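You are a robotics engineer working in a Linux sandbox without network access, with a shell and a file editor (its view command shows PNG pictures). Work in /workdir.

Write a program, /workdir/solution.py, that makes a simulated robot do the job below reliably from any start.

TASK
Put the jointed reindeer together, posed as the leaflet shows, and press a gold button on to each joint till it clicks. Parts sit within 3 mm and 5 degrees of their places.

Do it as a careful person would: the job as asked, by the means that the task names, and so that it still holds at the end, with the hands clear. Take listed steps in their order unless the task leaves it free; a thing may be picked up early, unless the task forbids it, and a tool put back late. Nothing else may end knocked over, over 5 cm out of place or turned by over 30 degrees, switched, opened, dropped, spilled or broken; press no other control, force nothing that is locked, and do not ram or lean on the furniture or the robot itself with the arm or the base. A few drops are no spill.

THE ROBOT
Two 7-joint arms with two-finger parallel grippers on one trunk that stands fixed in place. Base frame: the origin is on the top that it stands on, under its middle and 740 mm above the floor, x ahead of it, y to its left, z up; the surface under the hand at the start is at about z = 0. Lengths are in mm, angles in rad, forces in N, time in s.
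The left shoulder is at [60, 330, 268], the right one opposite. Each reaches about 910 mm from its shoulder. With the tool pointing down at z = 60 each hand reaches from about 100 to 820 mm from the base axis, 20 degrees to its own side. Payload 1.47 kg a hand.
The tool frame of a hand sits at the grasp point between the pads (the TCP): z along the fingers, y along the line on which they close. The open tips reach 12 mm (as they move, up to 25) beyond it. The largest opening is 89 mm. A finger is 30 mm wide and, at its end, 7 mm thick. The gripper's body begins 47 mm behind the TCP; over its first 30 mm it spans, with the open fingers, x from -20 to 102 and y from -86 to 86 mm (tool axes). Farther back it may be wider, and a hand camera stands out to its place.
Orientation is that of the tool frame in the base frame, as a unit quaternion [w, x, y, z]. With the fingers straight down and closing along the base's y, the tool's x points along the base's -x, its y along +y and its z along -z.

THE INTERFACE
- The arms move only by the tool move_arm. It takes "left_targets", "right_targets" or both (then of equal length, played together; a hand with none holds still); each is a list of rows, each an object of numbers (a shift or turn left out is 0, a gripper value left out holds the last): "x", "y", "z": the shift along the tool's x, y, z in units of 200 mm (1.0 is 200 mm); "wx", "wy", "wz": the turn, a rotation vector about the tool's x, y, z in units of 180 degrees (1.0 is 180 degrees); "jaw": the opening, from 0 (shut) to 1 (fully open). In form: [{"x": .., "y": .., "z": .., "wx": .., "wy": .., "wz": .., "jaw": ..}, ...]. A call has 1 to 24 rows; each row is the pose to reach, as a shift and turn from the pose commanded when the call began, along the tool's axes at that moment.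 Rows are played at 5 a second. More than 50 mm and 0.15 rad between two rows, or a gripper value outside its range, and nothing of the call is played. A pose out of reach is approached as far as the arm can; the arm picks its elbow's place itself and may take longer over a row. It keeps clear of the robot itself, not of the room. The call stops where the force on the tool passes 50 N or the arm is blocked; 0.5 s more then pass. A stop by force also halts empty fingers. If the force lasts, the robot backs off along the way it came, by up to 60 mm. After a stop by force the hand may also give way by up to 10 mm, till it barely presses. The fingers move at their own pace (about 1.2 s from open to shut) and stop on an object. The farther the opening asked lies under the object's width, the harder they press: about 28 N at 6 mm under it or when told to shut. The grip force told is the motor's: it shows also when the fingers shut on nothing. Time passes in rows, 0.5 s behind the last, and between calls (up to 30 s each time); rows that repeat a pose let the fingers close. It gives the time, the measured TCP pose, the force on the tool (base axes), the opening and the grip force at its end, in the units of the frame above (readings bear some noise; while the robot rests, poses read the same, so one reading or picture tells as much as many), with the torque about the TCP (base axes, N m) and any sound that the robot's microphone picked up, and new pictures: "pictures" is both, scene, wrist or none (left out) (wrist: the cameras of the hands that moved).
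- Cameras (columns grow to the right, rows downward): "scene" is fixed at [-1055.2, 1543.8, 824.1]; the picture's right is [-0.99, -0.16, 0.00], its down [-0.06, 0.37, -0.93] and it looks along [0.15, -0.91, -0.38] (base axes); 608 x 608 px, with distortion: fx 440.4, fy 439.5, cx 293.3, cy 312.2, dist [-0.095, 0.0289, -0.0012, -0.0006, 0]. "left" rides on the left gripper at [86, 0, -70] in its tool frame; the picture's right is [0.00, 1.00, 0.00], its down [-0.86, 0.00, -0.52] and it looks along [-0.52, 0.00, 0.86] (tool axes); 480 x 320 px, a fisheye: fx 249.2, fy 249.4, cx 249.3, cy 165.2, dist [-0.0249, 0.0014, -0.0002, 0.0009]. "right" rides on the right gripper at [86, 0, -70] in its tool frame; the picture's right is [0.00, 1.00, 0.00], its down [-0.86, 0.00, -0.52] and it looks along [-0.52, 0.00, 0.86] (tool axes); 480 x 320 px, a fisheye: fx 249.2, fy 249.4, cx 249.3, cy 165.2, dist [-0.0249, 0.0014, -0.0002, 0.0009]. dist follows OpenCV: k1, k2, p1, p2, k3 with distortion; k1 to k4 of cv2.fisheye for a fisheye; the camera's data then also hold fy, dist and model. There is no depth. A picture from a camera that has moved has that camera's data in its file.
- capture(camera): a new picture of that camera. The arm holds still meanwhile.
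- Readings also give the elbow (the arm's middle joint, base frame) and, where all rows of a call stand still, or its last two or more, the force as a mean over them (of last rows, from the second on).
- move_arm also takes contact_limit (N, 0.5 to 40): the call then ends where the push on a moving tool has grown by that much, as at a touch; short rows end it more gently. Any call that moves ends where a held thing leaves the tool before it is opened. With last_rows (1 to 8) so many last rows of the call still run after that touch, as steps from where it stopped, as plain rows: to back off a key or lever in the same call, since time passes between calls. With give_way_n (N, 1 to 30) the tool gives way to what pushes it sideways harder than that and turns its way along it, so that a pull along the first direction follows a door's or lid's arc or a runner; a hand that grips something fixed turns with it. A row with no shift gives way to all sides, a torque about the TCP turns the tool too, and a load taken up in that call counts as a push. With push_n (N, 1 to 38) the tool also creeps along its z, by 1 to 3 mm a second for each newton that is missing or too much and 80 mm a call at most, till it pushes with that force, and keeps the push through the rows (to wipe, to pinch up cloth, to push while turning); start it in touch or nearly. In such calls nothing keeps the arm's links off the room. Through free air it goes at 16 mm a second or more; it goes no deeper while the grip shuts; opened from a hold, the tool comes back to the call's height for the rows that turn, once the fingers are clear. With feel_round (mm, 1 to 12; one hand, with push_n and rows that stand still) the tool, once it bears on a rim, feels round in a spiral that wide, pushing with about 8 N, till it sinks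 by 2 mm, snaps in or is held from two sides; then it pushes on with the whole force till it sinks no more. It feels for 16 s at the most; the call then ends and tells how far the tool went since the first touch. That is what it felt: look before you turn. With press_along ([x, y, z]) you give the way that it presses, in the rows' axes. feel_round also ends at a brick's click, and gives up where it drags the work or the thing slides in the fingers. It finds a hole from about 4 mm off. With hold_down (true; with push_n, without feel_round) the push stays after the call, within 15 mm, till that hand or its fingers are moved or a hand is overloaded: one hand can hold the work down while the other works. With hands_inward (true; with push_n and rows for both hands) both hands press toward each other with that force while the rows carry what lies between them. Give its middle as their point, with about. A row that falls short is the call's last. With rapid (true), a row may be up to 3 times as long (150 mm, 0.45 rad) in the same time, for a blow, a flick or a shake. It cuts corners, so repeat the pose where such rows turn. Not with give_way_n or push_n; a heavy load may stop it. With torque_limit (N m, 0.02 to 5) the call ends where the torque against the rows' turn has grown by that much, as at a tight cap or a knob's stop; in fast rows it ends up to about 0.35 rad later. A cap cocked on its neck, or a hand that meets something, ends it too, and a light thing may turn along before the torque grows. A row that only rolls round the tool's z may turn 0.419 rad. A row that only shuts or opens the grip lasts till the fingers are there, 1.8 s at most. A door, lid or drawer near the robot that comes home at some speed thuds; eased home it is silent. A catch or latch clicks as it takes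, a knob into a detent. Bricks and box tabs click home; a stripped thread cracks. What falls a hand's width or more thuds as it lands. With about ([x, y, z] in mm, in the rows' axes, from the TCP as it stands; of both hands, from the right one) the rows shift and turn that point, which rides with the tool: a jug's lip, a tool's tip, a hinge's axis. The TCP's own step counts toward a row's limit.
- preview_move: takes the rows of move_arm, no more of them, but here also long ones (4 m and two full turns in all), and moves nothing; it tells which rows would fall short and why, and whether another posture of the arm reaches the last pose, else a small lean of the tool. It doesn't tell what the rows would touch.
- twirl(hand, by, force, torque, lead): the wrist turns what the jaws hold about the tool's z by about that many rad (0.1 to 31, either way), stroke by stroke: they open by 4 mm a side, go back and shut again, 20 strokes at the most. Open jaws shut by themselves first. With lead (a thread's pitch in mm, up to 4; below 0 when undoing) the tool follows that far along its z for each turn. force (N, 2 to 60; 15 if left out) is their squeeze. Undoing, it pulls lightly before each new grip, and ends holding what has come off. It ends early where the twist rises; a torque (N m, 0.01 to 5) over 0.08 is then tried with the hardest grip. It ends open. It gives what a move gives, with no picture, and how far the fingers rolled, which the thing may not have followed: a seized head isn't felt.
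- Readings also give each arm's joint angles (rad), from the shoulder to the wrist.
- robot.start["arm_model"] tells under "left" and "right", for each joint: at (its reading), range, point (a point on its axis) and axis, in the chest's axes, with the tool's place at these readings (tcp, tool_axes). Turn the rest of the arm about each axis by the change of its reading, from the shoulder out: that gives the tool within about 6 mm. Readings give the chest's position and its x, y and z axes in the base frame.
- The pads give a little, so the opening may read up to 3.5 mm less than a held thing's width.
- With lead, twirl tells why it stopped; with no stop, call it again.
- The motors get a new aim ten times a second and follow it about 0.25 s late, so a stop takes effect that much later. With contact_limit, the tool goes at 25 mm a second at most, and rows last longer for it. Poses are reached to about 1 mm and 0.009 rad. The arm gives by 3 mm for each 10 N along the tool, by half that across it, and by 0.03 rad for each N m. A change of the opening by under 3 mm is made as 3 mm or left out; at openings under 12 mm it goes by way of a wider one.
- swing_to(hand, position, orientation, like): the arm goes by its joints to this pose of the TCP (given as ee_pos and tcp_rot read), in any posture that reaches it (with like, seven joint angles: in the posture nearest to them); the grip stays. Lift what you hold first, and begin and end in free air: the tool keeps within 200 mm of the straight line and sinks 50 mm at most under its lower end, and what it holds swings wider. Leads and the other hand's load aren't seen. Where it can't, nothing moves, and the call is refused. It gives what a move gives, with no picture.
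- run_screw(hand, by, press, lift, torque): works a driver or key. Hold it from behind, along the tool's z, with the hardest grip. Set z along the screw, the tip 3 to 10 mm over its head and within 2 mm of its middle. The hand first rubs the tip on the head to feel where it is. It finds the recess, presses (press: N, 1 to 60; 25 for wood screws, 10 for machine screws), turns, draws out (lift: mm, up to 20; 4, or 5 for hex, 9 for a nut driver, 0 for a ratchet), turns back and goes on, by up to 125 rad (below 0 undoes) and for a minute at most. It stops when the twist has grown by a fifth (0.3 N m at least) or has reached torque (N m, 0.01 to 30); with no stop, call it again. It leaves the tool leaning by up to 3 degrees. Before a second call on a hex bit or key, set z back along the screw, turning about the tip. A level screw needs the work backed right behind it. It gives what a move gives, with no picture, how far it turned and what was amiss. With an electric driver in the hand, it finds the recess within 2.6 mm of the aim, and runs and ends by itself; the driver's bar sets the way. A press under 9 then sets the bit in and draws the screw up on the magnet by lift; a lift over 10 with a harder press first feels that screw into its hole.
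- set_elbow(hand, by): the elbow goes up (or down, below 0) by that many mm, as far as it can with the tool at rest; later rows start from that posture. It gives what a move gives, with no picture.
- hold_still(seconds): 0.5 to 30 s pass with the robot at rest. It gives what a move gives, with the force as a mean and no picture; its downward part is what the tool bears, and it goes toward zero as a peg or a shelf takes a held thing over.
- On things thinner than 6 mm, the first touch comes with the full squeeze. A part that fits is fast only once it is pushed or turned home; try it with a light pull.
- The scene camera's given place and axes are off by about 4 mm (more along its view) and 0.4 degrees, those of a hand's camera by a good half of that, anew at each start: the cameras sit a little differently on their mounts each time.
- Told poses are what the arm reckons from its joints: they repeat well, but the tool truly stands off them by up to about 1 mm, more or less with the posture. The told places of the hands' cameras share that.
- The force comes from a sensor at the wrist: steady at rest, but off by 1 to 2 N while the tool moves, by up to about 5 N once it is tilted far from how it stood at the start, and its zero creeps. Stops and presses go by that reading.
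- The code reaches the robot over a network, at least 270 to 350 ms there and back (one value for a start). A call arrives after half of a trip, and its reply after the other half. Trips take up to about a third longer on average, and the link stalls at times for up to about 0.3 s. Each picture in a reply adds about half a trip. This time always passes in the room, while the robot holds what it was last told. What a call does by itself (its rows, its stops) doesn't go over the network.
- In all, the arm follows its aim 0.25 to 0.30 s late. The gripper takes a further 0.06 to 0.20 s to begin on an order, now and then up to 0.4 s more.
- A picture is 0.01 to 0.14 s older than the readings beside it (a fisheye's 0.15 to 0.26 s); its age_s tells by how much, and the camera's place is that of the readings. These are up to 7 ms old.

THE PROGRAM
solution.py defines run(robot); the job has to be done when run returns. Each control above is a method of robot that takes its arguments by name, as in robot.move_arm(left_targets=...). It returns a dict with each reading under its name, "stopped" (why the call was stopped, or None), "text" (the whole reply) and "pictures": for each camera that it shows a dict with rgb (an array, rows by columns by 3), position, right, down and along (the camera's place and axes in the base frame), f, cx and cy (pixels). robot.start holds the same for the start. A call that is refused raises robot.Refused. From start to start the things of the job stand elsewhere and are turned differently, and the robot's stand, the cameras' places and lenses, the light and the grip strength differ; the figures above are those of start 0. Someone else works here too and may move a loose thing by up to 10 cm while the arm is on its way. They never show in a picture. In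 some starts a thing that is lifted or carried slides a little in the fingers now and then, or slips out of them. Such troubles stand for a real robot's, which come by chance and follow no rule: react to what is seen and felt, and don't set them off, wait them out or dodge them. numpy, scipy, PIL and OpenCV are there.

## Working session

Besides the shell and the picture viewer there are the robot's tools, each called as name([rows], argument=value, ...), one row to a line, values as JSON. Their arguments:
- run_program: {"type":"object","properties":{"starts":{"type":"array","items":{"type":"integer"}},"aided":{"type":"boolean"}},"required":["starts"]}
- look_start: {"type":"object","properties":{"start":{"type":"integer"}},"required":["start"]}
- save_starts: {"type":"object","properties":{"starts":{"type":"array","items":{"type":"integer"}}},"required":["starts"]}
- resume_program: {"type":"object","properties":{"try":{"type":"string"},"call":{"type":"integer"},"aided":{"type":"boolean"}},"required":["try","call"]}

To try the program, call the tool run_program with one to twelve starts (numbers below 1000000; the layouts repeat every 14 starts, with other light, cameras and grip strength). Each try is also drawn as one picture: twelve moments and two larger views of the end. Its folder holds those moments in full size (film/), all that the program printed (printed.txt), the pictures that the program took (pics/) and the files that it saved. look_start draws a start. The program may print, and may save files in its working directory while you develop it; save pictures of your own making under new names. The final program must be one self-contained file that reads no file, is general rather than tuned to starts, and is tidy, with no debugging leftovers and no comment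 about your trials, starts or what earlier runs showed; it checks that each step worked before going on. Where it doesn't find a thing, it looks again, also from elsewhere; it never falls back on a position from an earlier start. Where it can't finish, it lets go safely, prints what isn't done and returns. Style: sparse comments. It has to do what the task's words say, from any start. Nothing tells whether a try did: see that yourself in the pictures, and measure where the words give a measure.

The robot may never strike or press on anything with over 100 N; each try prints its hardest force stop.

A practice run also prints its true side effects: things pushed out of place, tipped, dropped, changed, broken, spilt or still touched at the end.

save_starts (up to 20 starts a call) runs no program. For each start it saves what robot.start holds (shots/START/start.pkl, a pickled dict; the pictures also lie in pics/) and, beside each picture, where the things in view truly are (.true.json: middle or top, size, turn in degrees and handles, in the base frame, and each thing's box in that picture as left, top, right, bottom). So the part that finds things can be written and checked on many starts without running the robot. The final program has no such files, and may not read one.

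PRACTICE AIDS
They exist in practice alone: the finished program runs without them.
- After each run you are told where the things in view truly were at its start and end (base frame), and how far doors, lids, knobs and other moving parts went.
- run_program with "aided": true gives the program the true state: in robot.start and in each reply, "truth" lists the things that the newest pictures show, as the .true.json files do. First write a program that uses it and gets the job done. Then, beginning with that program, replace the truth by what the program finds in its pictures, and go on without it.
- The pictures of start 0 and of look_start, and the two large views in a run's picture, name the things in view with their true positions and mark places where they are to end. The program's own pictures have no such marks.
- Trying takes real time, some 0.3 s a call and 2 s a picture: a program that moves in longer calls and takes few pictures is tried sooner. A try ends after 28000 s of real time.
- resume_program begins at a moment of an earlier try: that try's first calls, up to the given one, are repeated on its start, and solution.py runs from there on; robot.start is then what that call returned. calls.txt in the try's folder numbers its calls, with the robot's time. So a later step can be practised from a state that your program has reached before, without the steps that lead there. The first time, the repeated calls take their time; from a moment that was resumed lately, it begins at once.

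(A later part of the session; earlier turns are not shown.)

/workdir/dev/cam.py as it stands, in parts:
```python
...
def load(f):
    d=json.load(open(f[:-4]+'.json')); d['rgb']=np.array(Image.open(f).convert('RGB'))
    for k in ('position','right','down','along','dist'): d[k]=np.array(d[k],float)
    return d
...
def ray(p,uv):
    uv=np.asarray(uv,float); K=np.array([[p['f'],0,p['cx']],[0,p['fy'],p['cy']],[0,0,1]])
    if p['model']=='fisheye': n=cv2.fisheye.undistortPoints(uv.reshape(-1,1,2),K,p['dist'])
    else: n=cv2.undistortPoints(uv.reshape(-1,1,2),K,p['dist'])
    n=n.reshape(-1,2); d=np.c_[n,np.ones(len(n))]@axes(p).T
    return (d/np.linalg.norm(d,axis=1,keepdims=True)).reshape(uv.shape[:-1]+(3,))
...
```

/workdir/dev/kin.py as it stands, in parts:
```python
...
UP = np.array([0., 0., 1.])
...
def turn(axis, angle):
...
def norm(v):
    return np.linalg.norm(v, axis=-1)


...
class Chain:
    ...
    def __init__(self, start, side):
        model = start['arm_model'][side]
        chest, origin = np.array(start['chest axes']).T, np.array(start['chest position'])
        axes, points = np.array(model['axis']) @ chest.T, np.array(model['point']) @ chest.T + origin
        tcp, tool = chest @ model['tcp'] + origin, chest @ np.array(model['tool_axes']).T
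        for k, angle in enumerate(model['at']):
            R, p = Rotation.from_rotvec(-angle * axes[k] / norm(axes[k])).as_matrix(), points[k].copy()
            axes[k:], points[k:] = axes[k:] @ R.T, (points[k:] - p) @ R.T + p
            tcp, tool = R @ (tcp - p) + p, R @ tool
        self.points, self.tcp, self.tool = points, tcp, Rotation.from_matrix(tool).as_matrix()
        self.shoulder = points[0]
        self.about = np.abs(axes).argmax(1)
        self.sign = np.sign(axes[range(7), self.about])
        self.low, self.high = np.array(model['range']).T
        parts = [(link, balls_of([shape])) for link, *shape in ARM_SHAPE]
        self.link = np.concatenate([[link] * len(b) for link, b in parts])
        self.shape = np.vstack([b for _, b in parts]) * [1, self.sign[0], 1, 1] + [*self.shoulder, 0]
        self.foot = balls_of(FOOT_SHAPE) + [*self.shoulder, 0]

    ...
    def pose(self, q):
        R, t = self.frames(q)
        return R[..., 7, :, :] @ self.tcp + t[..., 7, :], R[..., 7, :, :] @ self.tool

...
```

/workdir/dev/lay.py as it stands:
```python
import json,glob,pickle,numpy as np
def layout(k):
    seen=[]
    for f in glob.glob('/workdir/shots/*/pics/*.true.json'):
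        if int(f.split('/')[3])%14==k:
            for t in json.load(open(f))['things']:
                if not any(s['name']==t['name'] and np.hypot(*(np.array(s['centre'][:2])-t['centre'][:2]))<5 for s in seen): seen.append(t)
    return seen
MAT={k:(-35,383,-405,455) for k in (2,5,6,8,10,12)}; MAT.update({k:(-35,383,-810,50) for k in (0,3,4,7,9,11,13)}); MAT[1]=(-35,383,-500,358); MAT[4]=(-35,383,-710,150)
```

View /tmp/m.png

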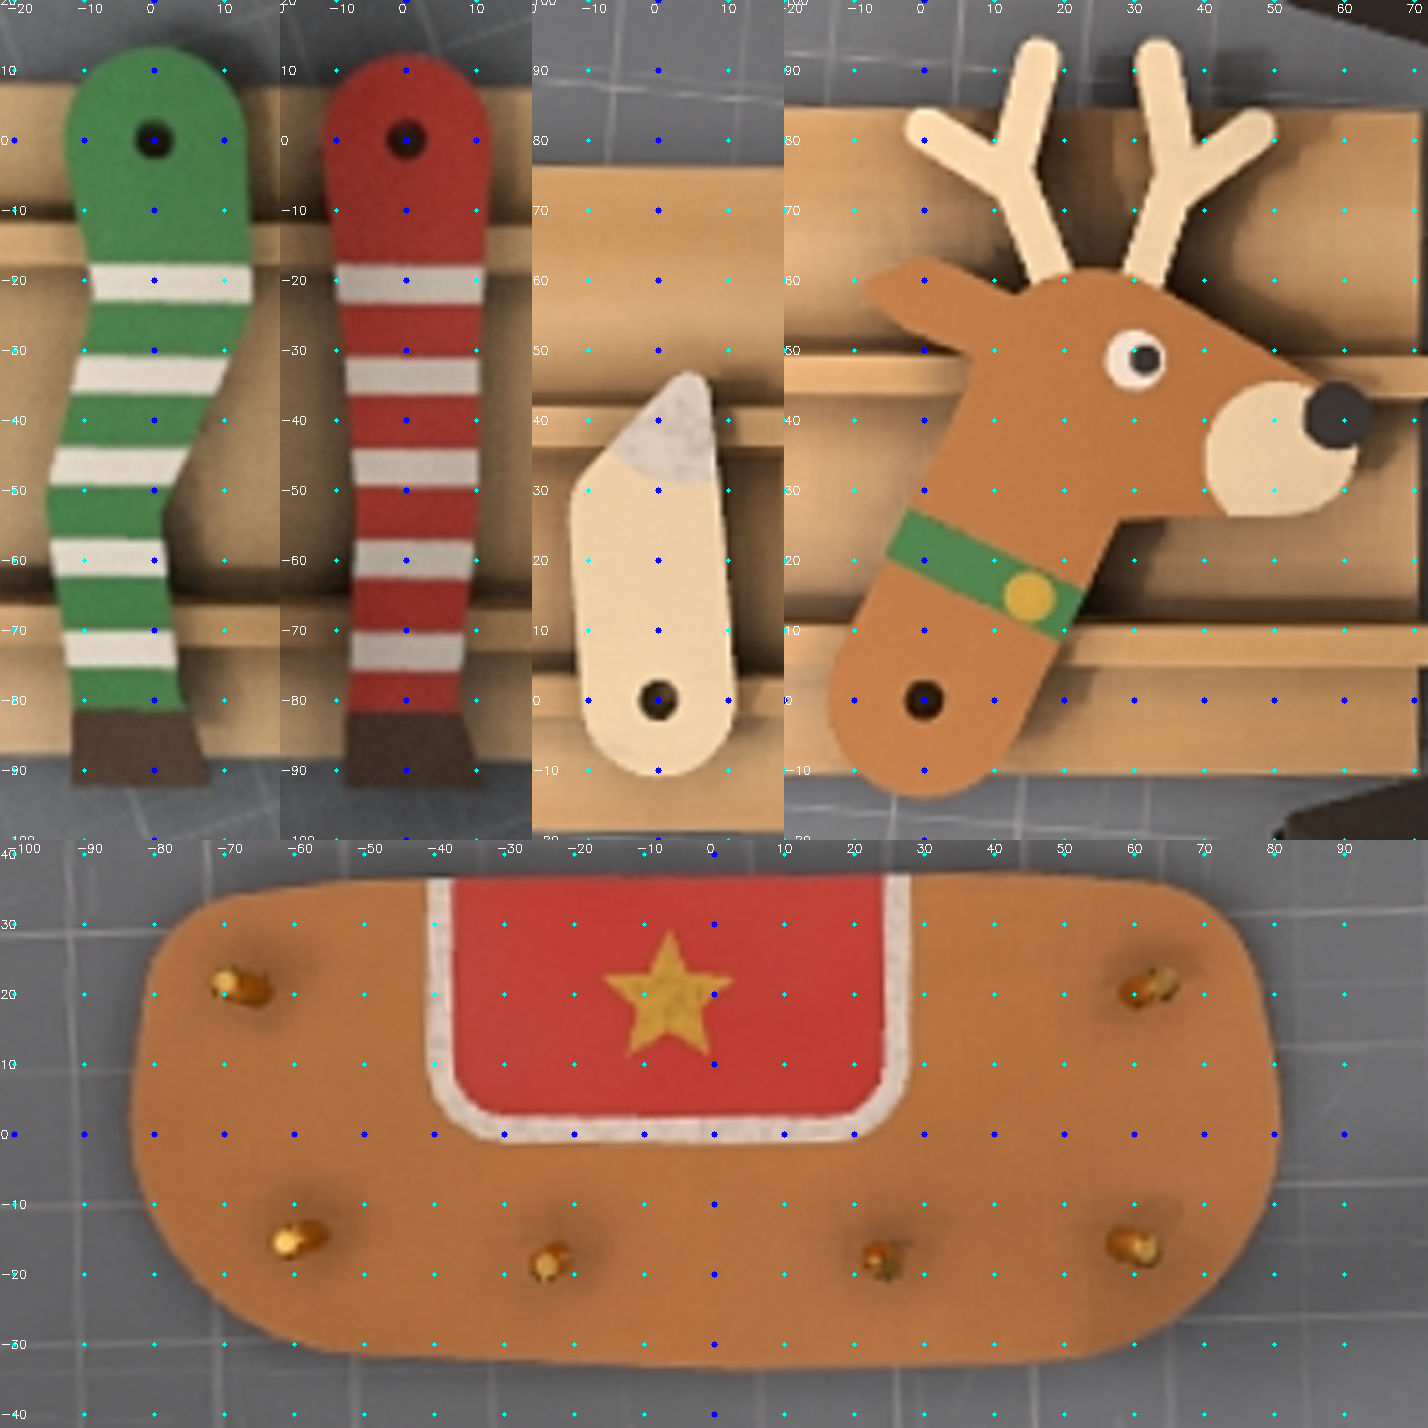

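```bash
cd /workdir/dev; cat > shapes.py <<'EOF'
# Each shape is the hull of circles (x, y, radius): first those that make the outline, then those painted on it.
DRAWINGS = {
    'body': ([('brown', [(-66, 20, 14), (-52, 0, 31), (-40, 20, 16), (0, 0, 34), (30, 20, 16.5), (62, 20, 15.5), (49, 0, 33)])],
             [('white', [(-28.5, 10, 12), (16.5, 10, 12), (16.5, 40, 12), (-28.5, 40, 12)]),
              ('red', [(-28.5, 10, 8.4), (16.5, 10, 8.4), (16.5, 40, 8.4), (-28.5, 40, 8.4)]),
              ('gold', [(-5.8, 28.5, 0), (-11.7, 10.4, 0), (-2, 17.3, 0)]),
              ('gold', [(-15.3, 21.6, 0), (3.7, 21.6, 0), (-5.8, 14.5, 0)]),
              ('gold', [(-5.8, 28.5, 0), (0.1, 10.4, 0), (-9.6, 17.3, 0)])]),
    'hind leg': ([('green', [(0, 0, 13), (2.3, -22, 11.5)]), ('green', [(2.3, -22, 11.5), (-7, -51, 8.2)]),
                  ('green', [(-7, -51, 8.2), (-4, -80, 7.7)]),
                  ('dark', [(-11.7, -81.6, 0), (4, -81.6, 0), (8, -92.2, 0), (-12, -92.2, 0)])],
                 [('white', [(-20, -20.5, 2.6), (20, -20.5, 2.6)]), ('white', [(-20, -33.6, 2.6), (20, -33.6, 2.6)]), ('white', [(-20, -46.6, 2.6), (20, -46.6, 2.6)]),
                  ('white', [(-20, -59.7, 2.6), (20, -59.7, 2.6)]), ('white', [(-20, -72.7, 2.6), (20, -72.7, 2.6)]), ('hole', [(0, 0, 2.8)])]),
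    'foreleg': ([('red', [(0, 0, 12), (1.6, -46, 8.9)]), ('red', [(1.6, -46, 8.9), (-0.3, -80, 7.8)]),
                 ('dark', [(-8.2, -81.6, 0), (7.7, -81.6, 0), (11.4, -92.4, 0), (-8.8, -92.4, 0)])],
                 [('white', [(-20, -20.5, 2.6), (20, -20.5, 2.6)]), ('white', [(-20, -33.6, 2.6), (20, -33.6, 2.6)]), ('white', [(-20, -46.6, 2.6), (20, -46.6, 2.6)]),
                  ('white', [(-20, -59.7, 2.6), (20, -59.7, 2.6)]), ('white', [(-20, -72.7, 2.6), (20, -72.7, 2.6)]), ('hole', [(0, 0, 2.8)])]),
    'tail': ([('cream', [(0, 0, 11), (-2, 25, 10.7), (4.3, 43.5, 3.4)])], [('white', [(6, 44, 13)]), ('hole', [(0, 0, 2.8)])]),
    'head': ([('cream', [(18.5, 60, 3.1), (13, 75, 3.1)]), ('cream', [(13, 75, 3.1), (16.3, 91.7, 3.1)]), ('cream', [(13, 75, 3.1), (0.3, 81.7, 3.1)]),
              ('cream', [(31, 60, 3.1), (35.3, 74.5, 3.1)]), ('cream', [(35.3, 74.5, 3.1), (33.3, 91.6, 3.1)]), ('cream', [(35.3, 74.5, 3.1), (47.3, 81.6, 3.1)]),
              ('brown', [(0, 0, 14), (21, 43, 14)]), ('brown', [(24, 44, 18), (51, 36.5, 10.5)]), ('brown', [(13, 52, 4.5), (0, 58, 5.3), (-7, 59, 1.8)]),
              ('black', [(59, 40.7, 4.9)])],
             [('cream', [(51.5, 34, 11.5)]), ('black', [(59, 40.7, 4.9)]), ('white', [(30, 48.7, 4.4)]), ('black', [(31.5, 48.7, 2.3)]),
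              ('green', [(-8, 26.2, 3.5), (25, 10, 3.5)]), ('gold', [(15, 15, 3.6)]), ('hole', [(0, 0, 2.8)])]),
}
COLOURS = dict(brown=(184, 118, 66), red=(190, 62, 55), green=(82, 130, 78), white=(230, 218, 205), gold=(205, 155, 60),
               cream=(240, 210, 168), dark=(80, 58, 48), black=(55, 52, 52), hole=(50, 35, 25), mat=(112, 113, 115))
THICK = 4.
EOF
cat > vis.py <<'EOF'
import cv2
from kin import *
from shapes import *


def frame(p=(0, 0, 0), R=np.eye(3)):
    T = np.eye(4)
    T[:3, :3], T[:3, 3] = R, p
    return T


def flat(x, y, z, yaw):
    return frame((x, y, z), turn(2, yaw))


def nudge(v):
    return frame(v[:3], Rotation.from_rotvec(v[3:]).as_matrix())


def carry(T, points):
    return np.asarray(points, float) @ T[:3, :3].T + T[:3, 3]


def yaw_of(T):
    return np.arctan2(T[1, 0], T[0, 0])


def hull(circles):
    around = np.linspace(0, 2 * np.pi, 72, endpoint=False)
    points = np.vstack([np.c_[x + r * np.cos(around), y + r * np.sin(around)] for x, y, r in circles])
    return cv2.convexHull(points.astype(np.float32))[:, 0].astype(float)


def inside(polygon, points):
    side = np.roll(polygon, -1, 0) - polygon
    out = np.c_[side[:, 1], -side[:, 0]]
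    return (points[..., :2] @ out.T <= (polygon * out).sum(1)).all(-1)


class Plate:
    """A flat painted part. Its frame lies in its top face."""

    def __init__(self, name, spacing=1.5):
        self.name = name
        self.solid, self.paint = ([(c, hull(circles)) for c, circles in group] for group in DRAWINGS[name])
        points, normals = [], []
        for _, polygon in self.solid + self.paint:
            ring = np.vstack([polygon, polygon[0]])
            side = np.diff(ring, axis=0)
            run = np.r_[0, np.cumsum(norm(side))]
            at = np.arange(0.3, run[-1], min(spacing, run[-1] / 20))
            points.append(np.c_[np.interp(at, run, ring[:, 0]), np.interp(at, run, ring[:, 1]), 0 * at])
            way = (side / norm(side)[:, None])[np.searchsorted(run, at) - 1]
            normals.append(np.c_[way[:, 1], -way[:, 0], 0 * at])
        points, normals = np.vstack(points), np.vstack(normals)
        deep, within, beyond, far = (self.colour_at(points + normals * d) for d in (-1.5, -0.15, 0.15, 1.5))
        keep = (within != beyond).any(1) & within.any(1) & (deep == within).all(1) & (far == beyond).all(1)
        self.points, self.normals, self.within, self.beyond = points[keep], normals[keep], within[keep], beyond[keep]
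        self.rim = ~self.beyond.any(1)

    def covers(self, points):
        return np.any([inside(polygon, points) for _, polygon in self.solid], 0)

    def colour_at(self, points):
        out = np.zeros(points.shape[:-1] + (3,))
        for colour, polygon in self.solid + self.paint:
            out[inside(polygon, points)] = COLOURS[colour]
        return out * self.covers(points)[..., None]

    def edges(self, eye):
        """Clean edges as seen from the eye: points, outward normals and the change of colour, where known."""
        wall = ((eye - self.points) * self.normals).sum(1) / max(eye[2], 1) * THICK
        keep = ~self.rim | (wall < 0.3)
        change = (self.beyond - self.within) * ~self.rim[:, None]
        return self.points[keep], self.normals[keep], change[keep]


class View:
    """A hand camera's picture; pose takes the camera's frame to the base frame."""

    def __init__(self, picture, fix=np.eye(4)):
        axes = Rotation.from_matrix(np.c_[picture['right'], picture['down'], picture['along']]).as_matrix()
        self.told = frame(picture['position'], axes)
        self.pose = self.told @ fix
        self.focal, self.centre = np.array([picture['f'], picture['fy']]), np.array([picture['cx'], picture['cy']])
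        self.dist = np.r_[np.array(picture['dist'], float)[::-1], 1]
        self.rgb = cv2.GaussianBlur(np.asarray(picture['rgb'], np.float32), (0, 0), 0.6)
        rows, cols = np.indices(self.rgb.shape[:2])
        self.clear = (norm((np.dstack([cols, rows]) - self.centre) / self.focal) < 0.95).astype(np.uint8)
        self.clear[:3] = self.clear[-3:] = self.clear[:, :3] = self.clear[:, -3:] = 0

    def pixels(self, c):
        radius = np.hypot(c[..., 0], c[..., 1]) + 1e-9
        angle = np.minimum(np.arctan2(radius, c[..., 2]), 1.5)
        return self.centre + self.focal * c[..., :2] * (angle * np.polyval(self.dist, angle ** 2) / radius)[..., None]

    def project(self, points):
        return self.pixels(carry(np.linalg.inv(self.pose), points))

    def sample(self, image, uv):
        return cv2.remap(image, np.array(uv, np.float32, ndmin=3), None, cv2.INTER_LINEAR).reshape(uv.shape[:-1] + image.shape[2:])

    def match(self, model, seen, span):
        """Looks for the model's edges up to span pixels from where the pose `seen` (camera frame) puts them."""
        points, normals, change = model.edges(np.linalg.inv(seen)[:3, 3])
        uv = self.pixels(carry(seen, points))
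        along = self.pixels(carry(seen, points + 0.1 * np.cross(UP, normals))) - uv
        along /= norm(along)[:, None] + 1e-9
        across = along[:, ::-1] * [1, -1]
        across *= np.sign(((self.pixels(carry(seen, points + 0.1 * normals)) - uv) * across).sum(1))[:, None]
        shown = self.sample(self.clear, uv) > 0
        steps = np.arange(-span - 1, span + 1.1, 0.5)
        line = uv[:, None] + steps[:, None] * across[:, None]
        profile = sum(self.sample(self.rgb, line + s * along[:, None]) for s in (-1, 0, 1)) / 3
        slope = (profile[:, 2:] - profile[:, :-2]) / (profile.mean((1, 2))[:, None, None] + 15)
        known = change.any(1)
        strength = np.where(known[:, None], (slope * (change / (norm(change)[:, None] + 1e-9))[:, None]).sum(2), norm(slope))
        a, b, c = strength[:, :-2], strength[:, 1:-1], strength[:, 2:]
        score = b * ((b >= a) & (b > c)) * np.exp(-0.7 * (steps[2:-2] / span) ** 2)
        k, n = score.argmax(1), np.arange(len(uv))
        a, b, c = a[n, k], b[n, k], c[n, k]
        shift = steps[k + 2] + 0.25 * np.clip((a - c) / np.minimum(a - 2 * b + c, -1e-6), -1, 1)
        weight = np.clip((b - 0.04) / 0.1, 0, 1) * (score[n, k] > 0) * np.where(known, 1, 0.7)
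        return points[shown], (uv + shift[:, None] * across)[shown], across[shown], weight[shown]


def adjust(sights, sigma, spans=(6, 4, 2.5, 2)):
    """Fits parameters with prior spread sigma. A sight is (view, model, function from parameters to pose in the camera).

    Returns the parameters, the share of visible edges that were met, and the number of visible edges."""
    sigma = np.array(sigma, float)
    x, share, count = np.zeros(len(sigma)), 0., 0
    for span in spans:
        found = [view.match(model, seen(x * sigma), span) for view, model, seen in sights]
        weight = np.concatenate([f[3] for f in found])
        count = len(weight)
        if count < 8:
            return x * sigma, 0., count

        def misses(x):
            return np.concatenate([((view.pixels(carry(seen(x * sigma), points)) - uv) * across).sum(1)
                                   for (view, _, seen), (points, uv, across, _) in zip(sights, found)])

        miss = misses(x)
        J = np.stack([(misses(x + 1e-3 * e) - miss) / 1e-3 for e in np.eye(len(x))], 1)
        step = np.zeros(len(x))
        for soft in np.geomspace(span, max(span / 5, 0.5), 8):
            w = weight / (1 + ((miss + J @ step) / soft) ** 2) ** 2
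            step = -np.linalg.solve(J.T @ (J * w[:, None]) + np.eye(len(x)), J.T @ (w * miss) + x)
        x += step
        share = np.mean((np.abs(miss + J @ step) < 1) & (weight > 0.2))
    return x * sigma, share, count


def locate(model, views, guess, sigma, spans=(6, 4, 2.5, 2)):
    sights = [(v, model, lambda x, T=np.linalg.inv(v.pose) @ guess: T @ nudge(x)) for v in views]
    x, share, count = adjust(sights, sigma, spans)
    return guess @ nudge(x), share, count
EOF
cat > dbg.py <<'EOF'
from vis import *
from cam import load
from PIL import Image
np.set_printoptions(suppress=True,precision=2,linewidth=200)
def overlay(v,items,k=2,crop=None):
    im=cv2.resize(v.rgb*(0.6+0.4*v.clear[...,None]),None,fx=k,fy=k,interpolation=cv2.INTER_CUBIC).clip(0,255).astype(np.uint8)
    for m,T in items:
        s=np.linalg.inv(v.pose)@T; pts,uv,ac,w=v.match(m,s,2); pu=v.pixels(carry(s,pts)); e=((pu-uv)*ac).sum(1)
        for u,ee,ww in zip(pu,e,w): cv2.circle(im,tuple(int(round(x)) for x in (u+.5)*k-.5),1,(0,255,255) if abs(ee)<1 and ww>.2 else (255,0,255),-1)
    return im
def grid(ims,cols,out='/tmp/m.png'):
    ims=list(ims)+[ims[0]*0]*(-len(ims)%cols)
    Image.fromarray(np.vstack([np.hstack(ims[i:i+cols]) for i in range(0,len(ims),cols)])).save(out)
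EOF
cat > fitshapes.py <<'EOF'
from dbg import *
import shapes, copy
from scipy.optimize import least_squares
D='../runs/008_start10/pics/'; r=np.radians; inv=np.linalg.inv
things={'right':[('body',flat(192,-23,4,r(-91)),[4,8,38,39,41,42]),('head',flat(186.4,-275,16,r(-85)),[13,18,22]),('tail',flat(187.8,-204.4,16,r(-85)),[29,34,22])],
 'left':[('hind leg',flat(302,214.3,16,r(-109)),[82,86,90]),('foreleg',flat(285,160.3,16,r(-109)),[82,86,90,95]),('foreleg',flat(322,268,16,r(-109)),[82])]}
obs={}
for side,ts in things.items():
    sights=[]
    for i,(n,T,fs) in enumerate(ts):
        m=Plate(n,.7)
        for f in fs:
            v=View(load(D+f'{f:03d}_{side}.png')); v.clear[cv2.dilate(cv2.erode((v.rgb.max(2)<62).astype(np.uint8),np.ones((15,15))),np.ones((27,27)))>0]=0
            sights.append((v,m,lambda x,v=v,T=T,i=i:inv(v.told@nudge(x[:6]))@T@nudge(x[6+6*i:12+6*i])))
    x,sh,c=adjust(sights,[2,2,2,.004,.004,.004]+[3,3,.2,.001,.001,.03]*len(ts),(8,6,4,2.5,2))
    print(side,x[:3],np.degrees(x[3:6]),sh,c); print(x[6:].reshape(-1,6)*[1,1,1,57.3,57.3,57.3])
    for v,m,f in sights:
        v.pose=v.told@nudge(x[:6]); T0=v.pose@f(x)
        T,sh,c=locate(m,[v],T0,[1,1,.1,.001,.001,.005],(3,2)); T2,_,_=locate(m,[v],T0,[1,1,3,.001,.001,.005],(3,2))
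        print('  ',m.name,(inv(T0)@T)[:3,3],(inv(T0)@T2)[2,3].round(2),round(sh,2),c)
        obs.setdefault(m.name,[]).append((v,T))
import pickle; pickle.dump(obs,open('/tmp/obs.pkl','wb'))
grid([overlay(v,[(Plate(n),T)]) for n in ('body','head') for v,T in obs[n][:1]]+[overlay(obs[n][k][0],[(Plate(n),obs[n][k][1])]) for n,k in (('body',3),('tail',0))],2)
EOF
time python3 fitshapes.py
```

```text
right [-1.24  1.74 -0.09] [-0.   -0.19  0.32] 0.9083816317432011 8972
[[ 1.12 -0.81 -0.45 -0.05  0.02 -0.25]
 [ 1.59 -1.49 -0.05 -0.01 -0.   -0.36]
 [ 1.92 -1.47  0.01  0.   -0.    0.16]]
   body [ 0.08 -0.08  0.02] 0.19 0.91 1052
   body [-0.14  0.01  0.01] 0.16 0.93 1052
   body [0.11 0.05 0.05] 0.25 0.96 775
   body [-0.08  0.08 -0.11] -0.65 0.88 1052
   body [0.11 0.2  0.08] 0.43 0.97 778
   body [-0.08 -0.06 -0.01] 0.03 0.92 1052
   head [-0.06 -0.12 -0.02] -0.19 0.91 868
   head [-0.03  0.03  0.  ] 0.04 0.91 831
   head [0.09 0.05 0.  ] 0.02 0.9 869
   tail [-0.14 -0.12 -0.  ] 0.03 0.88 243
   tail [ 0.14 -0.01  0.01] 0.62 0.87 243
   tail [ 0.03  0.14 -0.  ] -0.05 0.94 158
left [ 1.19 -0.07  0.28] [ 0.1   0.   -0.26] 0.9746400171932087 4653
[[-0.27  1.41  0.01  0.01  0.    0.04]
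 [-0.04 -0.39  0.06  0.02  0.    0.17]
 [-0.28  0.14 -0.06  0.01  0.    0.14]]
   hind leg [-0.06 -0.09  0.01] 0.05 0.96 670
   hind leg [ 0.11  0.03 -0.03] -0.28 0.94 686
   hind leg [-0.18  0.03 -0.01] -0.08 0.98 530
   foreleg [ 0.01 -0.03  0.01] 0.05 1.0 422
   foreleg [ 0.17  0.08 -0.02] -0.17 0.99 515
   foreleg [0.18 0.06 0.03] 0.21 0.97 660
   foreleg [-0.14 -0.13  0.01] 0.08 0.98 660
   foreleg [-0.01  0.   -0.01] -0.09 0.99 511
real	0m3.871s
user	0m4.361s
sys	0m0.337s
```

```bash
cd /workdir/dev; cat > refine.py <<'EOF'
from dbg import *
import pickle, shapes, pprint
from scipy.optimize import least_squares
inv=np.linalg.inv
obs=pickle.load(open('/tmp/obs.pkl','rb'))
A=np.linspace(0,2*np.pi,1440,endpoint=False); N=np.c_[np.cos(A),np.sin(A)]
def sd(c,P):
    c=c.reshape(-1,3); ex=[]
    for i in range(len(c)):
        for j in range(len(c)):
            d=c[j,:2]-c[i,:2]; L=norm(d)
            if L>abs(c[i,2]-c[j,2])+1e-6: a=np.arctan2(d[1],d[0])+np.arccos((c[i,2]-c[j,2])/L); ex.append([np.cos(a),np.sin(a)])
    n=np.vstack([N[::4]]+ex); return (P@n.T-(c[:,:2]@n.T+c[:,2:]).max(0)).max(1)
new={}
for n,o in obs.items():
    m=Plate(n,.7); M=[];P=[];W=[]
    for v,T in o:
        s=inv(v.pose)@T; pts,uv,ac,w=v.match(m,s,3); X=pts.copy()
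        for _ in range(3):
            u=v.pixels(carry(s,X)); J=np.stack([(v.pixels(carry(s,X+e*.01))-u)/.01 for e in np.eye(3)[:2]],2); X[:,:2]+=np.linalg.solve(J,(uv-u)[...,None])[...,0]
        M.append(pts[:,:2]);P.append(X[:,:2]);W.append(w)
    M,P,W=map(np.concatenate,(M,P,W)); groups=[]
    for g in DRAWINGS[n]:
        out=[]
        for col,c in g:
            c=np.array(c,float); k=(np.abs(sd(c,M))<.06)&(W>.3)
            if n=='body' and col=='brown' and len(c)<9: c=np.vstack([c,[(-60,3,23),(58,3,24),(-25,0,33),(25,0,33)]])
            fx=np.where((c==0)&(np.arange(3)==2),1e4,.3).ravel()
            if k.sum()>10:
                r=least_squares(lambda x:np.r_[sd(x,P[k])*W[k],(x-c.ravel())*fx],c.ravel(),loss='soft_l1',f_scale=.15); c2=r.x.reshape(-1,3)
                print(n,col,k.sum(),np.median(np.abs(sd(c,P[k]))).round(2),np.median(np.abs(sd(c2,P[k]))).round(2),end=' | ')
                c=c2
            out.append((col,[tuple(float(round(x,2))+0. for x in row) for row in c]))
        groups.append(out)
    new[n]=tuple(groups)
s=open('shapes.py').read()
open('shapes.py','w').write('DRAWINGS = '+pprint.pformat(new,width=170,compact=True,sort_dicts=False)+'\n'+s[s.index('COLOURS'):])
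EOF
sed -i 's/\[3,3,.2,.001,.001,.03\]/[3,3,.02,.001,.001,.03]/' fitshapes.py
for i in 1 2 3; do python3 fitshapes.py >/dev/null; python3 refine.py > /tmp/o.txt; done; python3 fitshapes.py | grep -v "^   "; cat shapes.py
cat > pegs.py <<'EOF'
from dbg import *
import pickle
obs=pickle.load(open('/tmp/obs.pkl','rb'))['body']
PEGS=[(-64.3,19.2),(-56.3,-15.8),(-21.3,-18.8),(24.2,-18.8),(59.2,-16.8),(61.2,19.2)]
ims=[];k=14;a=np.linspace(0,6.28,24)
for v,T in obs[:4]+obs[5:]:
    for p in PEGS:
        c=v.project(carry(T,[*p,4.5])); h=14
        im=cv2.warpAffine(v.rgb,np.array([[7,0,100-7*c[0]],[0,7,100-7*c[1]]]),(200,200),flags=cv2.INTER_CUBIC); im=((im-im.mean((0,1)))*2+im.mean((0,1))).clip(0,255).astype(np.uint8)
        for z,r,col in ((0,2.5,(0,255,255)),(9,1.5,(0,0,255))):
            for u in v.project(carry(T,np.c_[p[0]+r*np.cos(a),p[1]+r*np.sin(a),a*0+z])): cv2.circle(im,tuple(int(round(x)) for x in (u-c)*7+100),1,col,-1)
        ims.append(im)
grid(ims,6)
EOF
python3 pegs.py
```

```text
right [-0.84  1.48 -0.26] [-0.13 -0.33  0.29] 0.9831604773056764 8967
[[ 1.16 -0.79 -0.04 -0.02  0.01 -0.29]
 [ 1.6  -1.48 -0.   -0.01  0.01 -0.33]
 [ 1.9  -1.52 -0.   -0.   -0.    0.04]]
left [ 1.16 -0.12  0.44] [ 0.07  0.01 -0.25] 0.9971818773032733 4613
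[[-0.23  1.41  0.   -0.01  0.    0.01]
 [ 0.03 -0.37  0.   -0.   -0.    0.11]
 [-0.25  0.15 -0.    0.02  0.    0.22]]
DRAWINGS = {'body': ([('brown',
            [(-64.76, 17.6, 16.16), (-49.02, 1.67, 33.76), (-49.11, 19.83, 15.91), (2.44, -0.13, 34.12), (29.98, 19.96, 16.45), (60.92, 17.56, 17.78),
             (46.74, 1.61, 34.86), (-59.87, 2.48, 23.01), (57.68, 3.97, 23.79), (-25.09, -0.06, 33.07), (25.0, -0.01, 33.02)])],
          [('white', [(-28.47, 10.2, 12.13), (16.6, 9.96, 11.81), (16.53, 40.0, 12.03), (-28.44, 40.0, 11.94)]),
           ('red', [(-28.77, 9.98, 8.12), (16.42, 10.05, 8.41), (16.49, 40.0, 8.39), (-28.51, 40.0, 8.42)]),
           ('gold', [(-6.11, 29.58, 0.0), (-12.5, 9.97, 0.0), (-1.47, 17.13, 0.0)]), ('gold', [(-16.18, 22.05, 0.0), (4.34, 22.13, 0.0), (-6.06, 13.65, 0.0)]),
           ('gold', [(-5.72, 29.16, 0.0), (0.47, 9.81, 0.0), (-11.06, 17.54, 0.0)])]),
 'head': ([('cream', [(18.47, 59.98, 3.1), (12.65, 74.89, 3.11)]), ('cream', [(12.37, 74.53, 3.57), (16.27, 91.6, 3.07)]),
           ('cream', [(13.18, 73.87, 3.15), (0.33, 81.86, 3.02)]), ('cream', [(30.95, 60.02, 3.12), (35.77, 74.46, 3.09)]),
           ('cream', [(36.29, 74.57, 3.23), (33.31, 91.44, 3.12)]), ('cream', [(35.19, 72.75, 3.13), (47.18, 81.74, 3.0)]),
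           ('brown', [(-0.03, 0.04, 14.05), (20.91, 43.32, 14.0)]), ('brown', [(24.14, 43.79, 17.95), (51.92, 36.73, 10.08)]),
           ('brown', [(13.19, 52.54, 5.02), (0.34, 57.67, 5.52), (-6.86, 58.89, 2.02)]), ('black', [(59.18, 40.68, 4.93)])],
          [('cream', [(51.01, 34.69, 10.94)]), ('black', [(59.18, 40.68, 4.93)]), ('white', [(30.17, 48.77, 4.19)]), ('black', [(31.44, 48.8, 2.0)]),
           ('green', [(-8.07, 26.02, 3.97), (25.08, 10.17, 4.05)]), ('gold', [(14.98, 14.79, 3.53)]), ('hole', [(-0.06, -0.03, 2.76)])]),
 'tail': ([('cream', [(0.03, 0.15, 11.1), (-1.97, 26.14, 10.72), (4.36, 43.3, 3.43)])], [('white', [(3.92, 44.29, 13.5)]), ('hole', [(-0.01, -0.05, 2.73)])]),
 'hind leg': ([('green', [(-0.12, 0.06, 12.99), (2.7, -21.82, 11.18)]), ('green', [(2.85, -21.79, 11.05), (-7.29, -51.78, 8.13)]),
               ('green', [(-7.42, -51.03, 8.09), (-3.86, -80.03, 7.66)]),
               ('dark', [(-11.52, -81.21, 0.0), (5.3, -81.42, 0.0), (8.84, -92.29, 0.0), (-11.71, -92.25, 0.0)])],
              [('white', [(-20.0, -20.5, 2.72), (20.0, -20.67, 2.62)]), ('white', [(-20.0, -33.49, 2.7), (20.0, -33.7, 2.54)]),
               ('white', [(-20.0, -46.58, 2.6), (20.0, -46.7, 2.56)]), ('white', [(-20.0, -59.62, 2.63), (20.0, -59.61, 2.61)]),
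               ('white', [(-20.0, -72.55, 2.54), (20.0, -72.77, 2.68)]), ('hole', [(-0.14, -0.05, 2.66)])]),
 'foreleg': ([('red', [(-0.02, 0.18, 11.94), (1.37, -47.73, 8.49)]), ('red', [(1.89, -46.77, 8.71), (-0.44, -80.86, 7.76)]),
              ('dark', [(-8.65, -81.27, 0.0), (7.99, -81.51, 0.0), (11.76, -92.43, 0.0), (-8.71, -92.26, 0.0)])],
             [('white', [(-20.0, -20.28, 2.66), (20.0, -20.77, 2.67)]), ('white', [(-20.0, -33.46, 2.72), (20.0, -33.74, 2.65)]),
              ('white', [(-20.0, -46.67, 2.68), (20.0, -46.68, 2.61)]), ('white', [(-20.0, -59.58, 2.63), (20.0, -59.81, 2.62)]),
              ('white', [(-20.0, -72.63, 2.64), (20.0, -72.75, 2.61)]), ('hole', [(-0.02, -0.02, 2.66)])])}
COLOURS = dict(brown=(184, 118, 66), red=(190, 62, 55), green=(82, 130, 78), white=(230, 218, 205), gold=(205, 155, 60),
               cream=(240, 210, 168), dark=(80, 58, 48), black=(55, 52, 52), hole=(50, 35, 25), mat=(112, 113, 115))
THICK = 4.
```

View /tmp/m.png

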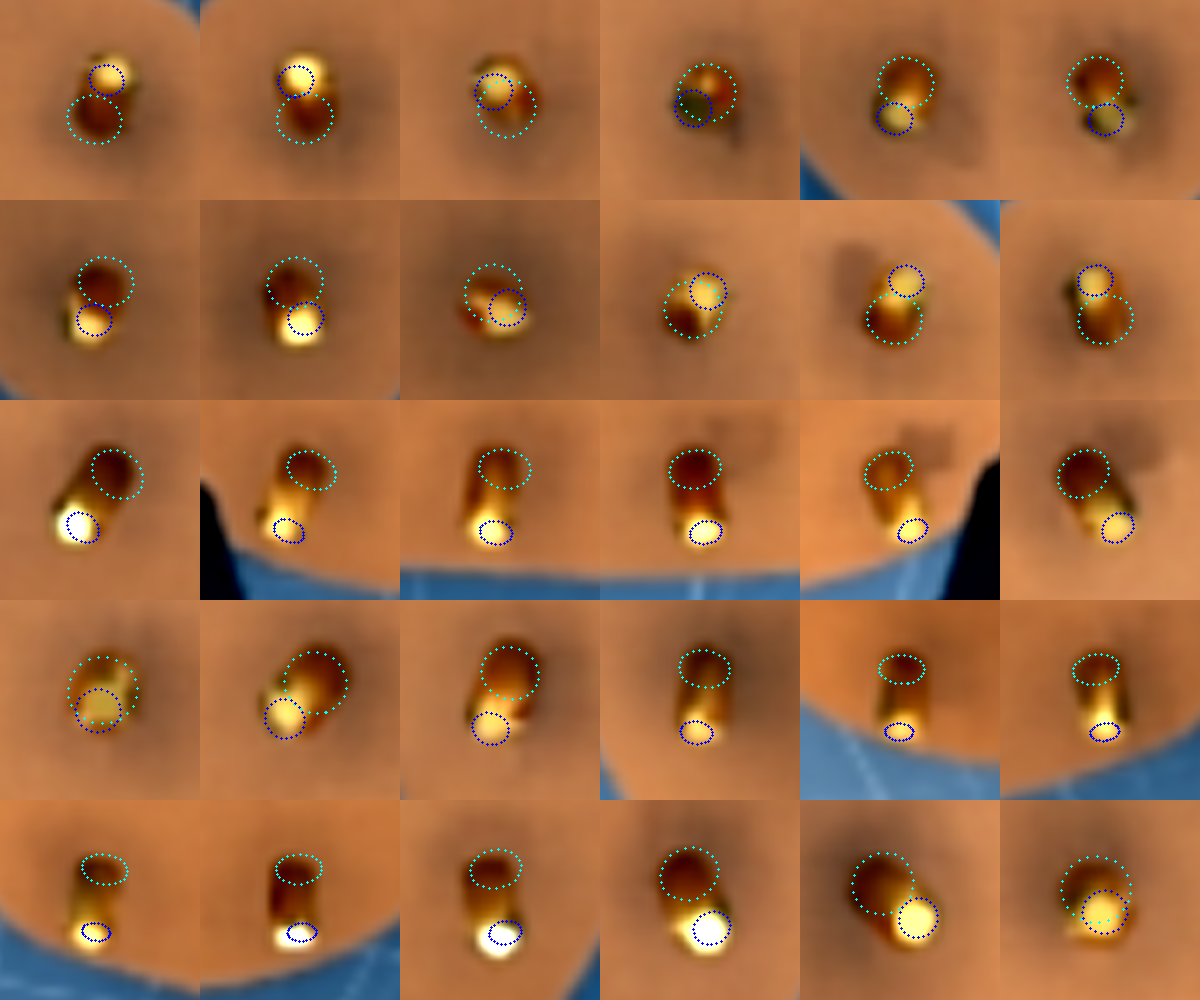

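```bash
cd /workdir/dev; cat > pegs2.py <<'EOF'
from dbg import *
import pickle
obs=pickle.load(open('/tmp/obs.pkl','rb'))['body']
PEGS=[(-64.3,19.2),(-56.3,-15.8),(-21.3,-18.8),(24.2,-18.8),(59.2,-16.8),(61.2,19.2)]
g=np.arange(-3.5,3.51,.1); X,Y=np.meshgrid(g,g)
for p in PEGS:
    A=[];B=[]
    for v,T in obs:
        w=v.sample(v.rgb,v.project(carry(T,np.dstack([X+p[0],Y+p[1],X*0+9]))))[...,1]; bg=np.median(w)
        if w.max()<bg+30: continue
        m=np.clip(w-(w.max()+bg)/2,0,10); c=np.array([(m*X).sum(),(m*Y).sum()])/m.sum()
        e=np.linalg.inv(T)@v.pose; d=np.array([*p,9])-e[:3,3]; d=d[:2]/d[2]
        A+=[[1,0,-d[0]],[0,1,-d[1]]];B+=list(c)
    x=np.linalg.lstsq(np.array(A),np.array(B),rcond=None)[0]; print(p,np.array(p)+x[:2],9+x[2].round(2),len(B)//2,np.std(np.array(A)@x-B).round(2))
EOF
python3 pegs2.py
cat > leaf.py <<'EOF'
from dbg import *
from cam import ray
from lay import layout
inv=np.linalg.inv; r=np.radians
PEGS=[(-64.5,19.2),(-56.5,-15.8),(-21.5,-18.8),(24.2,-18.8),(59.2,-16.8),(61.2,19.2)]
NAMES=['tail','hind leg','hind leg','foreleg','foreleg','head']; ANG=[35,-15,3,0,18,-5]
P={n:Plate(n) for n in DRAWINGS}
p=load('../runs/003_start6/pics/025_right.png'); v=View(p)
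uv=np.array([(1629,488),(1633,508),(1652,510),(1677,510),(1695,508),(1696,488),(1717,440),(1618,556)],float); uv=np.c_[1919-uv[:,0],639-uv[:,1]]
d=ray(p,uv)@v.pose[:3,:3]; ok,rv,tv=cv2.solvePnP(np.c_[PEGS,np.zeros(6)],(d[:,:2]/d[:,2:])[:6],np.eye(3),None,flags=cv2.SOLVEPNP_IPPE)
ex=turn(2,r(-94))[:,0]; ey=turn(2,r(-4))@[np.sin(.42),0,np.cos(.42)]
T=frame((v.pose@np.r_[tv.ravel(),1])[:3],np.c_[ex,ey,np.cross(ex,ey)])
def fit(v,T,ang,spans,sg):
    sights=[(v,P['body'],lambda x:inv(v.pose)@T@nudge(x[:6]))]+[(v,P[n],lambda x,i=i:inv(v.pose)@T@nudge(x[:6])@flat(*(PEGS[i]+x[12+2*i:14+2*i]),0,r(ang[i])+x[6+i])) for i,n in enumerate(NAMES)]
    x,sh,c=adjust(sights,sg+[.2]*6+[1]*12,spans); return T@nudge(x[:6]),ang+np.degrees(x[6:12]),x[12:],sh
T,ang,off,sh=fit(v,T,np.array(ANG,float),(8,6,5,4,3,2,2,2),[10,10,30,.1,.1,.1])
print(ang,off,sh,T[:3,:3].T)
k=4;g=np.mgrid[125:-125:-1/k,-115:135:1/k]; im=v.sample(v.rgb,v.project(carry(T,np.dstack([g[1],g[0],g[0]*0])))).astype(np.uint8)
for i,n in enumerate(NAMES):
    for q in carry(flat(*(PEGS[i]+off[2*i:2*i+2]),0,r(ang[i])),P[n].points): cv2.circle(im,(int((q[0]+115)*k),int((125-q[1])*k)),1,(0,0,255),-1)
for q in P['body'].points: cv2.circle(im,(int((q[0]+115)*k),int((125-q[1])*k)),1,(0,255,255),-1)
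grid([im],1)
import pickle; pickle.dump((v,T,ang),open('/tmp/leaf.pkl','wb'))
EOF
python3 leaf.py
```

```text
(-64.3, 19.2) [-64.92  19.75] 9.36 5 0.08
(-56.3, -15.8) [-57.02 -15.13] 8.94 6 0.24
(-21.3, -18.8) [-22.09 -18.29] 9.19 6 0.08
(24.2, -18.8) [ 23.74 -18.45] 9.05 5 0.08
(59.2, -16.8) [ 58.61 -16.34] 9.07 6 0.17
(61.2, 19.2) [60.78 19.23] 8.47 5 0.24
[ 48.58 -22.41  -0.38   0.2   23.67  -9.66] [-0.62  0.18  0.56  0.32 -0.02  0.74  0.3   0.62  0.07  0.67 -0.78 -0.26] 0.873977873977874 [[-0.06 -1.    0.  ]
 [ 0.45 -0.03  0.89]
 [-0.89  0.06  0.45]]
```

View /tmp/m.png

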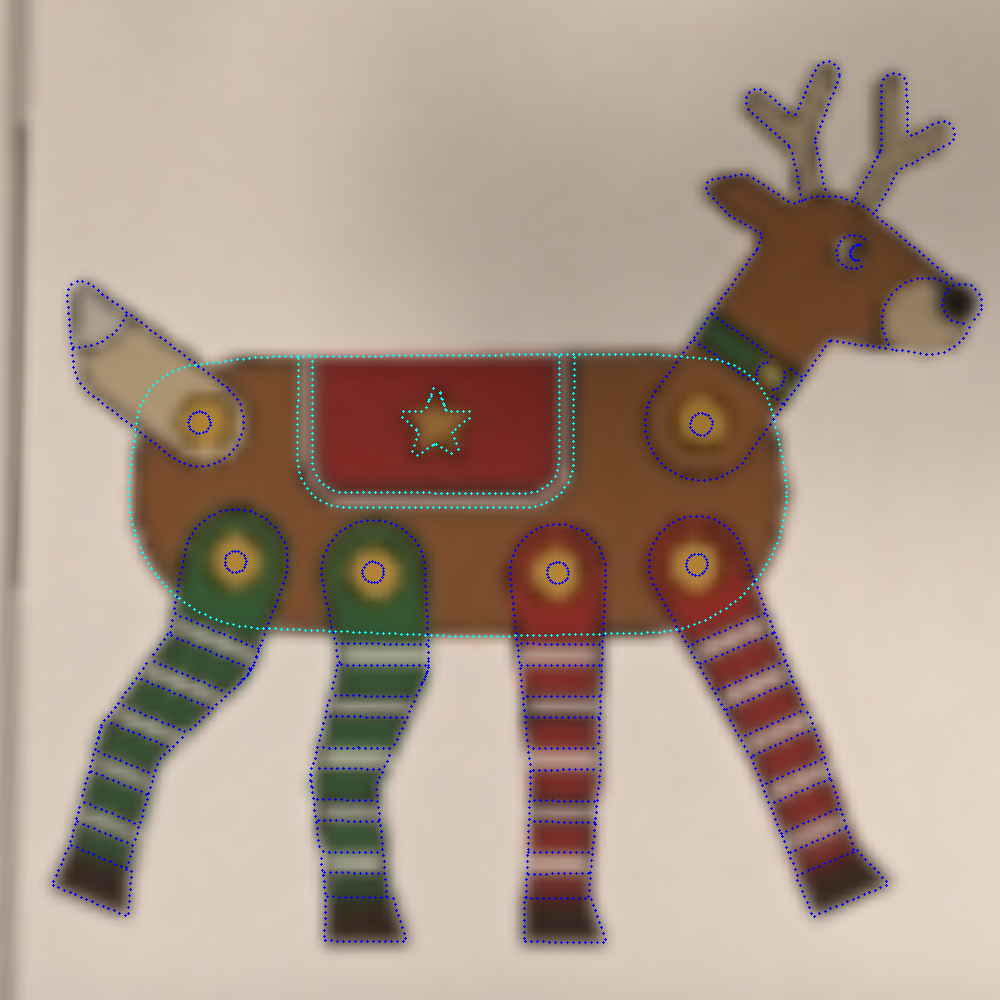

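```bash
cd /workdir/dev; cat > leaf2.py <<'EOF'
exec(open('leaf.py').read().split('T,ang,off,sh=fit')[0])
import pickle,glob
v0,T0,ang0=pickle.load(open('/tmp/leaf.pkl','rb'))
e=v0.pose[:3,3]; n=T0[:3,2]; s=((np.array([415,-16,0])-e)@n)/((T0[:3,3]-e)@n); print('scale',s)
L6=flat(511,-23,0,r(-94)); rel=inv(L6)@frame(e+(T0[:3,3]-e)*s,T0[:3,:3])
g=np.mgrid[165:-165:-1.5,-155:175:1.5]; G=np.dstack([g[1],g[0],g[0]*0]); ref=v0.sample(v0.rgb,v0.project(carry(T0,G)))[30:-30,30:-30]
ims=[]
for st,c in ((0,'right'),(14,'right'),(2,'right'),(3,'right'),(4,'left'),(5,'right'),(6,'right'),(7,'left'),(8,'right'),(9,'right'),(10,'right'),(11,'right'),(12,'right'),(13,'left')):
    t=[t for t in layout(st%14) if t['name']=='leaflet'][0]; v=View(load(f'../shots/{st}/pics/000_{c}.png'))
    T=flat(*t['centre'][:2],0,r(t['yaw']))@rel; e=v.pose[:3,3]; T[:3,3]=e+(T[:3,3]-e)/s
    im=v.sample(v.rgb,v.project(carry(T,G))); _,mx,_,loc=cv2.minMaxLoc(cv2.matchTemplate(im,ref,cv2.TM_CCOEFF_NORMED))
    T=T@frame(((loc[0]-30)*1.5,-(loc[1]-30)*1.5,0)); T,a,o,sh=fit(v,T,ang0,(3,2,2,2),[3,3,10,.02,.02,.02])
    print(st,a.round(),round(mx,2)); im=v.sample(v.rgb,v.project(carry(T,G))).astype(np.uint8); cv2.putText(im,str(st),(3,15),0,.5,(255,0,255)); ims.append(im)
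grid(ims,7)
EOF
python3 leaf2.py
```

```text
scale 0.3880702484819454
0 [ 48. -22.  -0.  -0.  24. -11.] 0.86
14 [ 54. -20.   1.   1.  25.  -8.] 0.91
2 [ 54. -22.  -0.   1.  24.  -9.] 0.91
3 [ 48. -21.  -1.   0.  24. -11.] 0.9
4 [ 46. -24.  -2.   0.  24.  -4.] 0.8
5 [ 52. -21.   2.   1.  24.  -9.] 0.92
6 [ 51. -21.  -0.   1.  24.  -9.] 0.92
7 [ 46. -22.   0.   1.  25.  -9.] 0.89
8 [ 54. -22.  -0.   0.  24.  -9.] 0.9
9 [ 53. -26.  -0.   0.  36. -10.] 0.21
10 [ 53. -22.  -0.   0.  24.  -9.] 0.89
11 [ 47. -23.  -1.  -1.  24. -10.] 0.89
12 [ 53. -22.  -0.   1.  24. -10.] 0.9
13 [ 44. -17.   4.   4.  26.  -8.] 0.84
```

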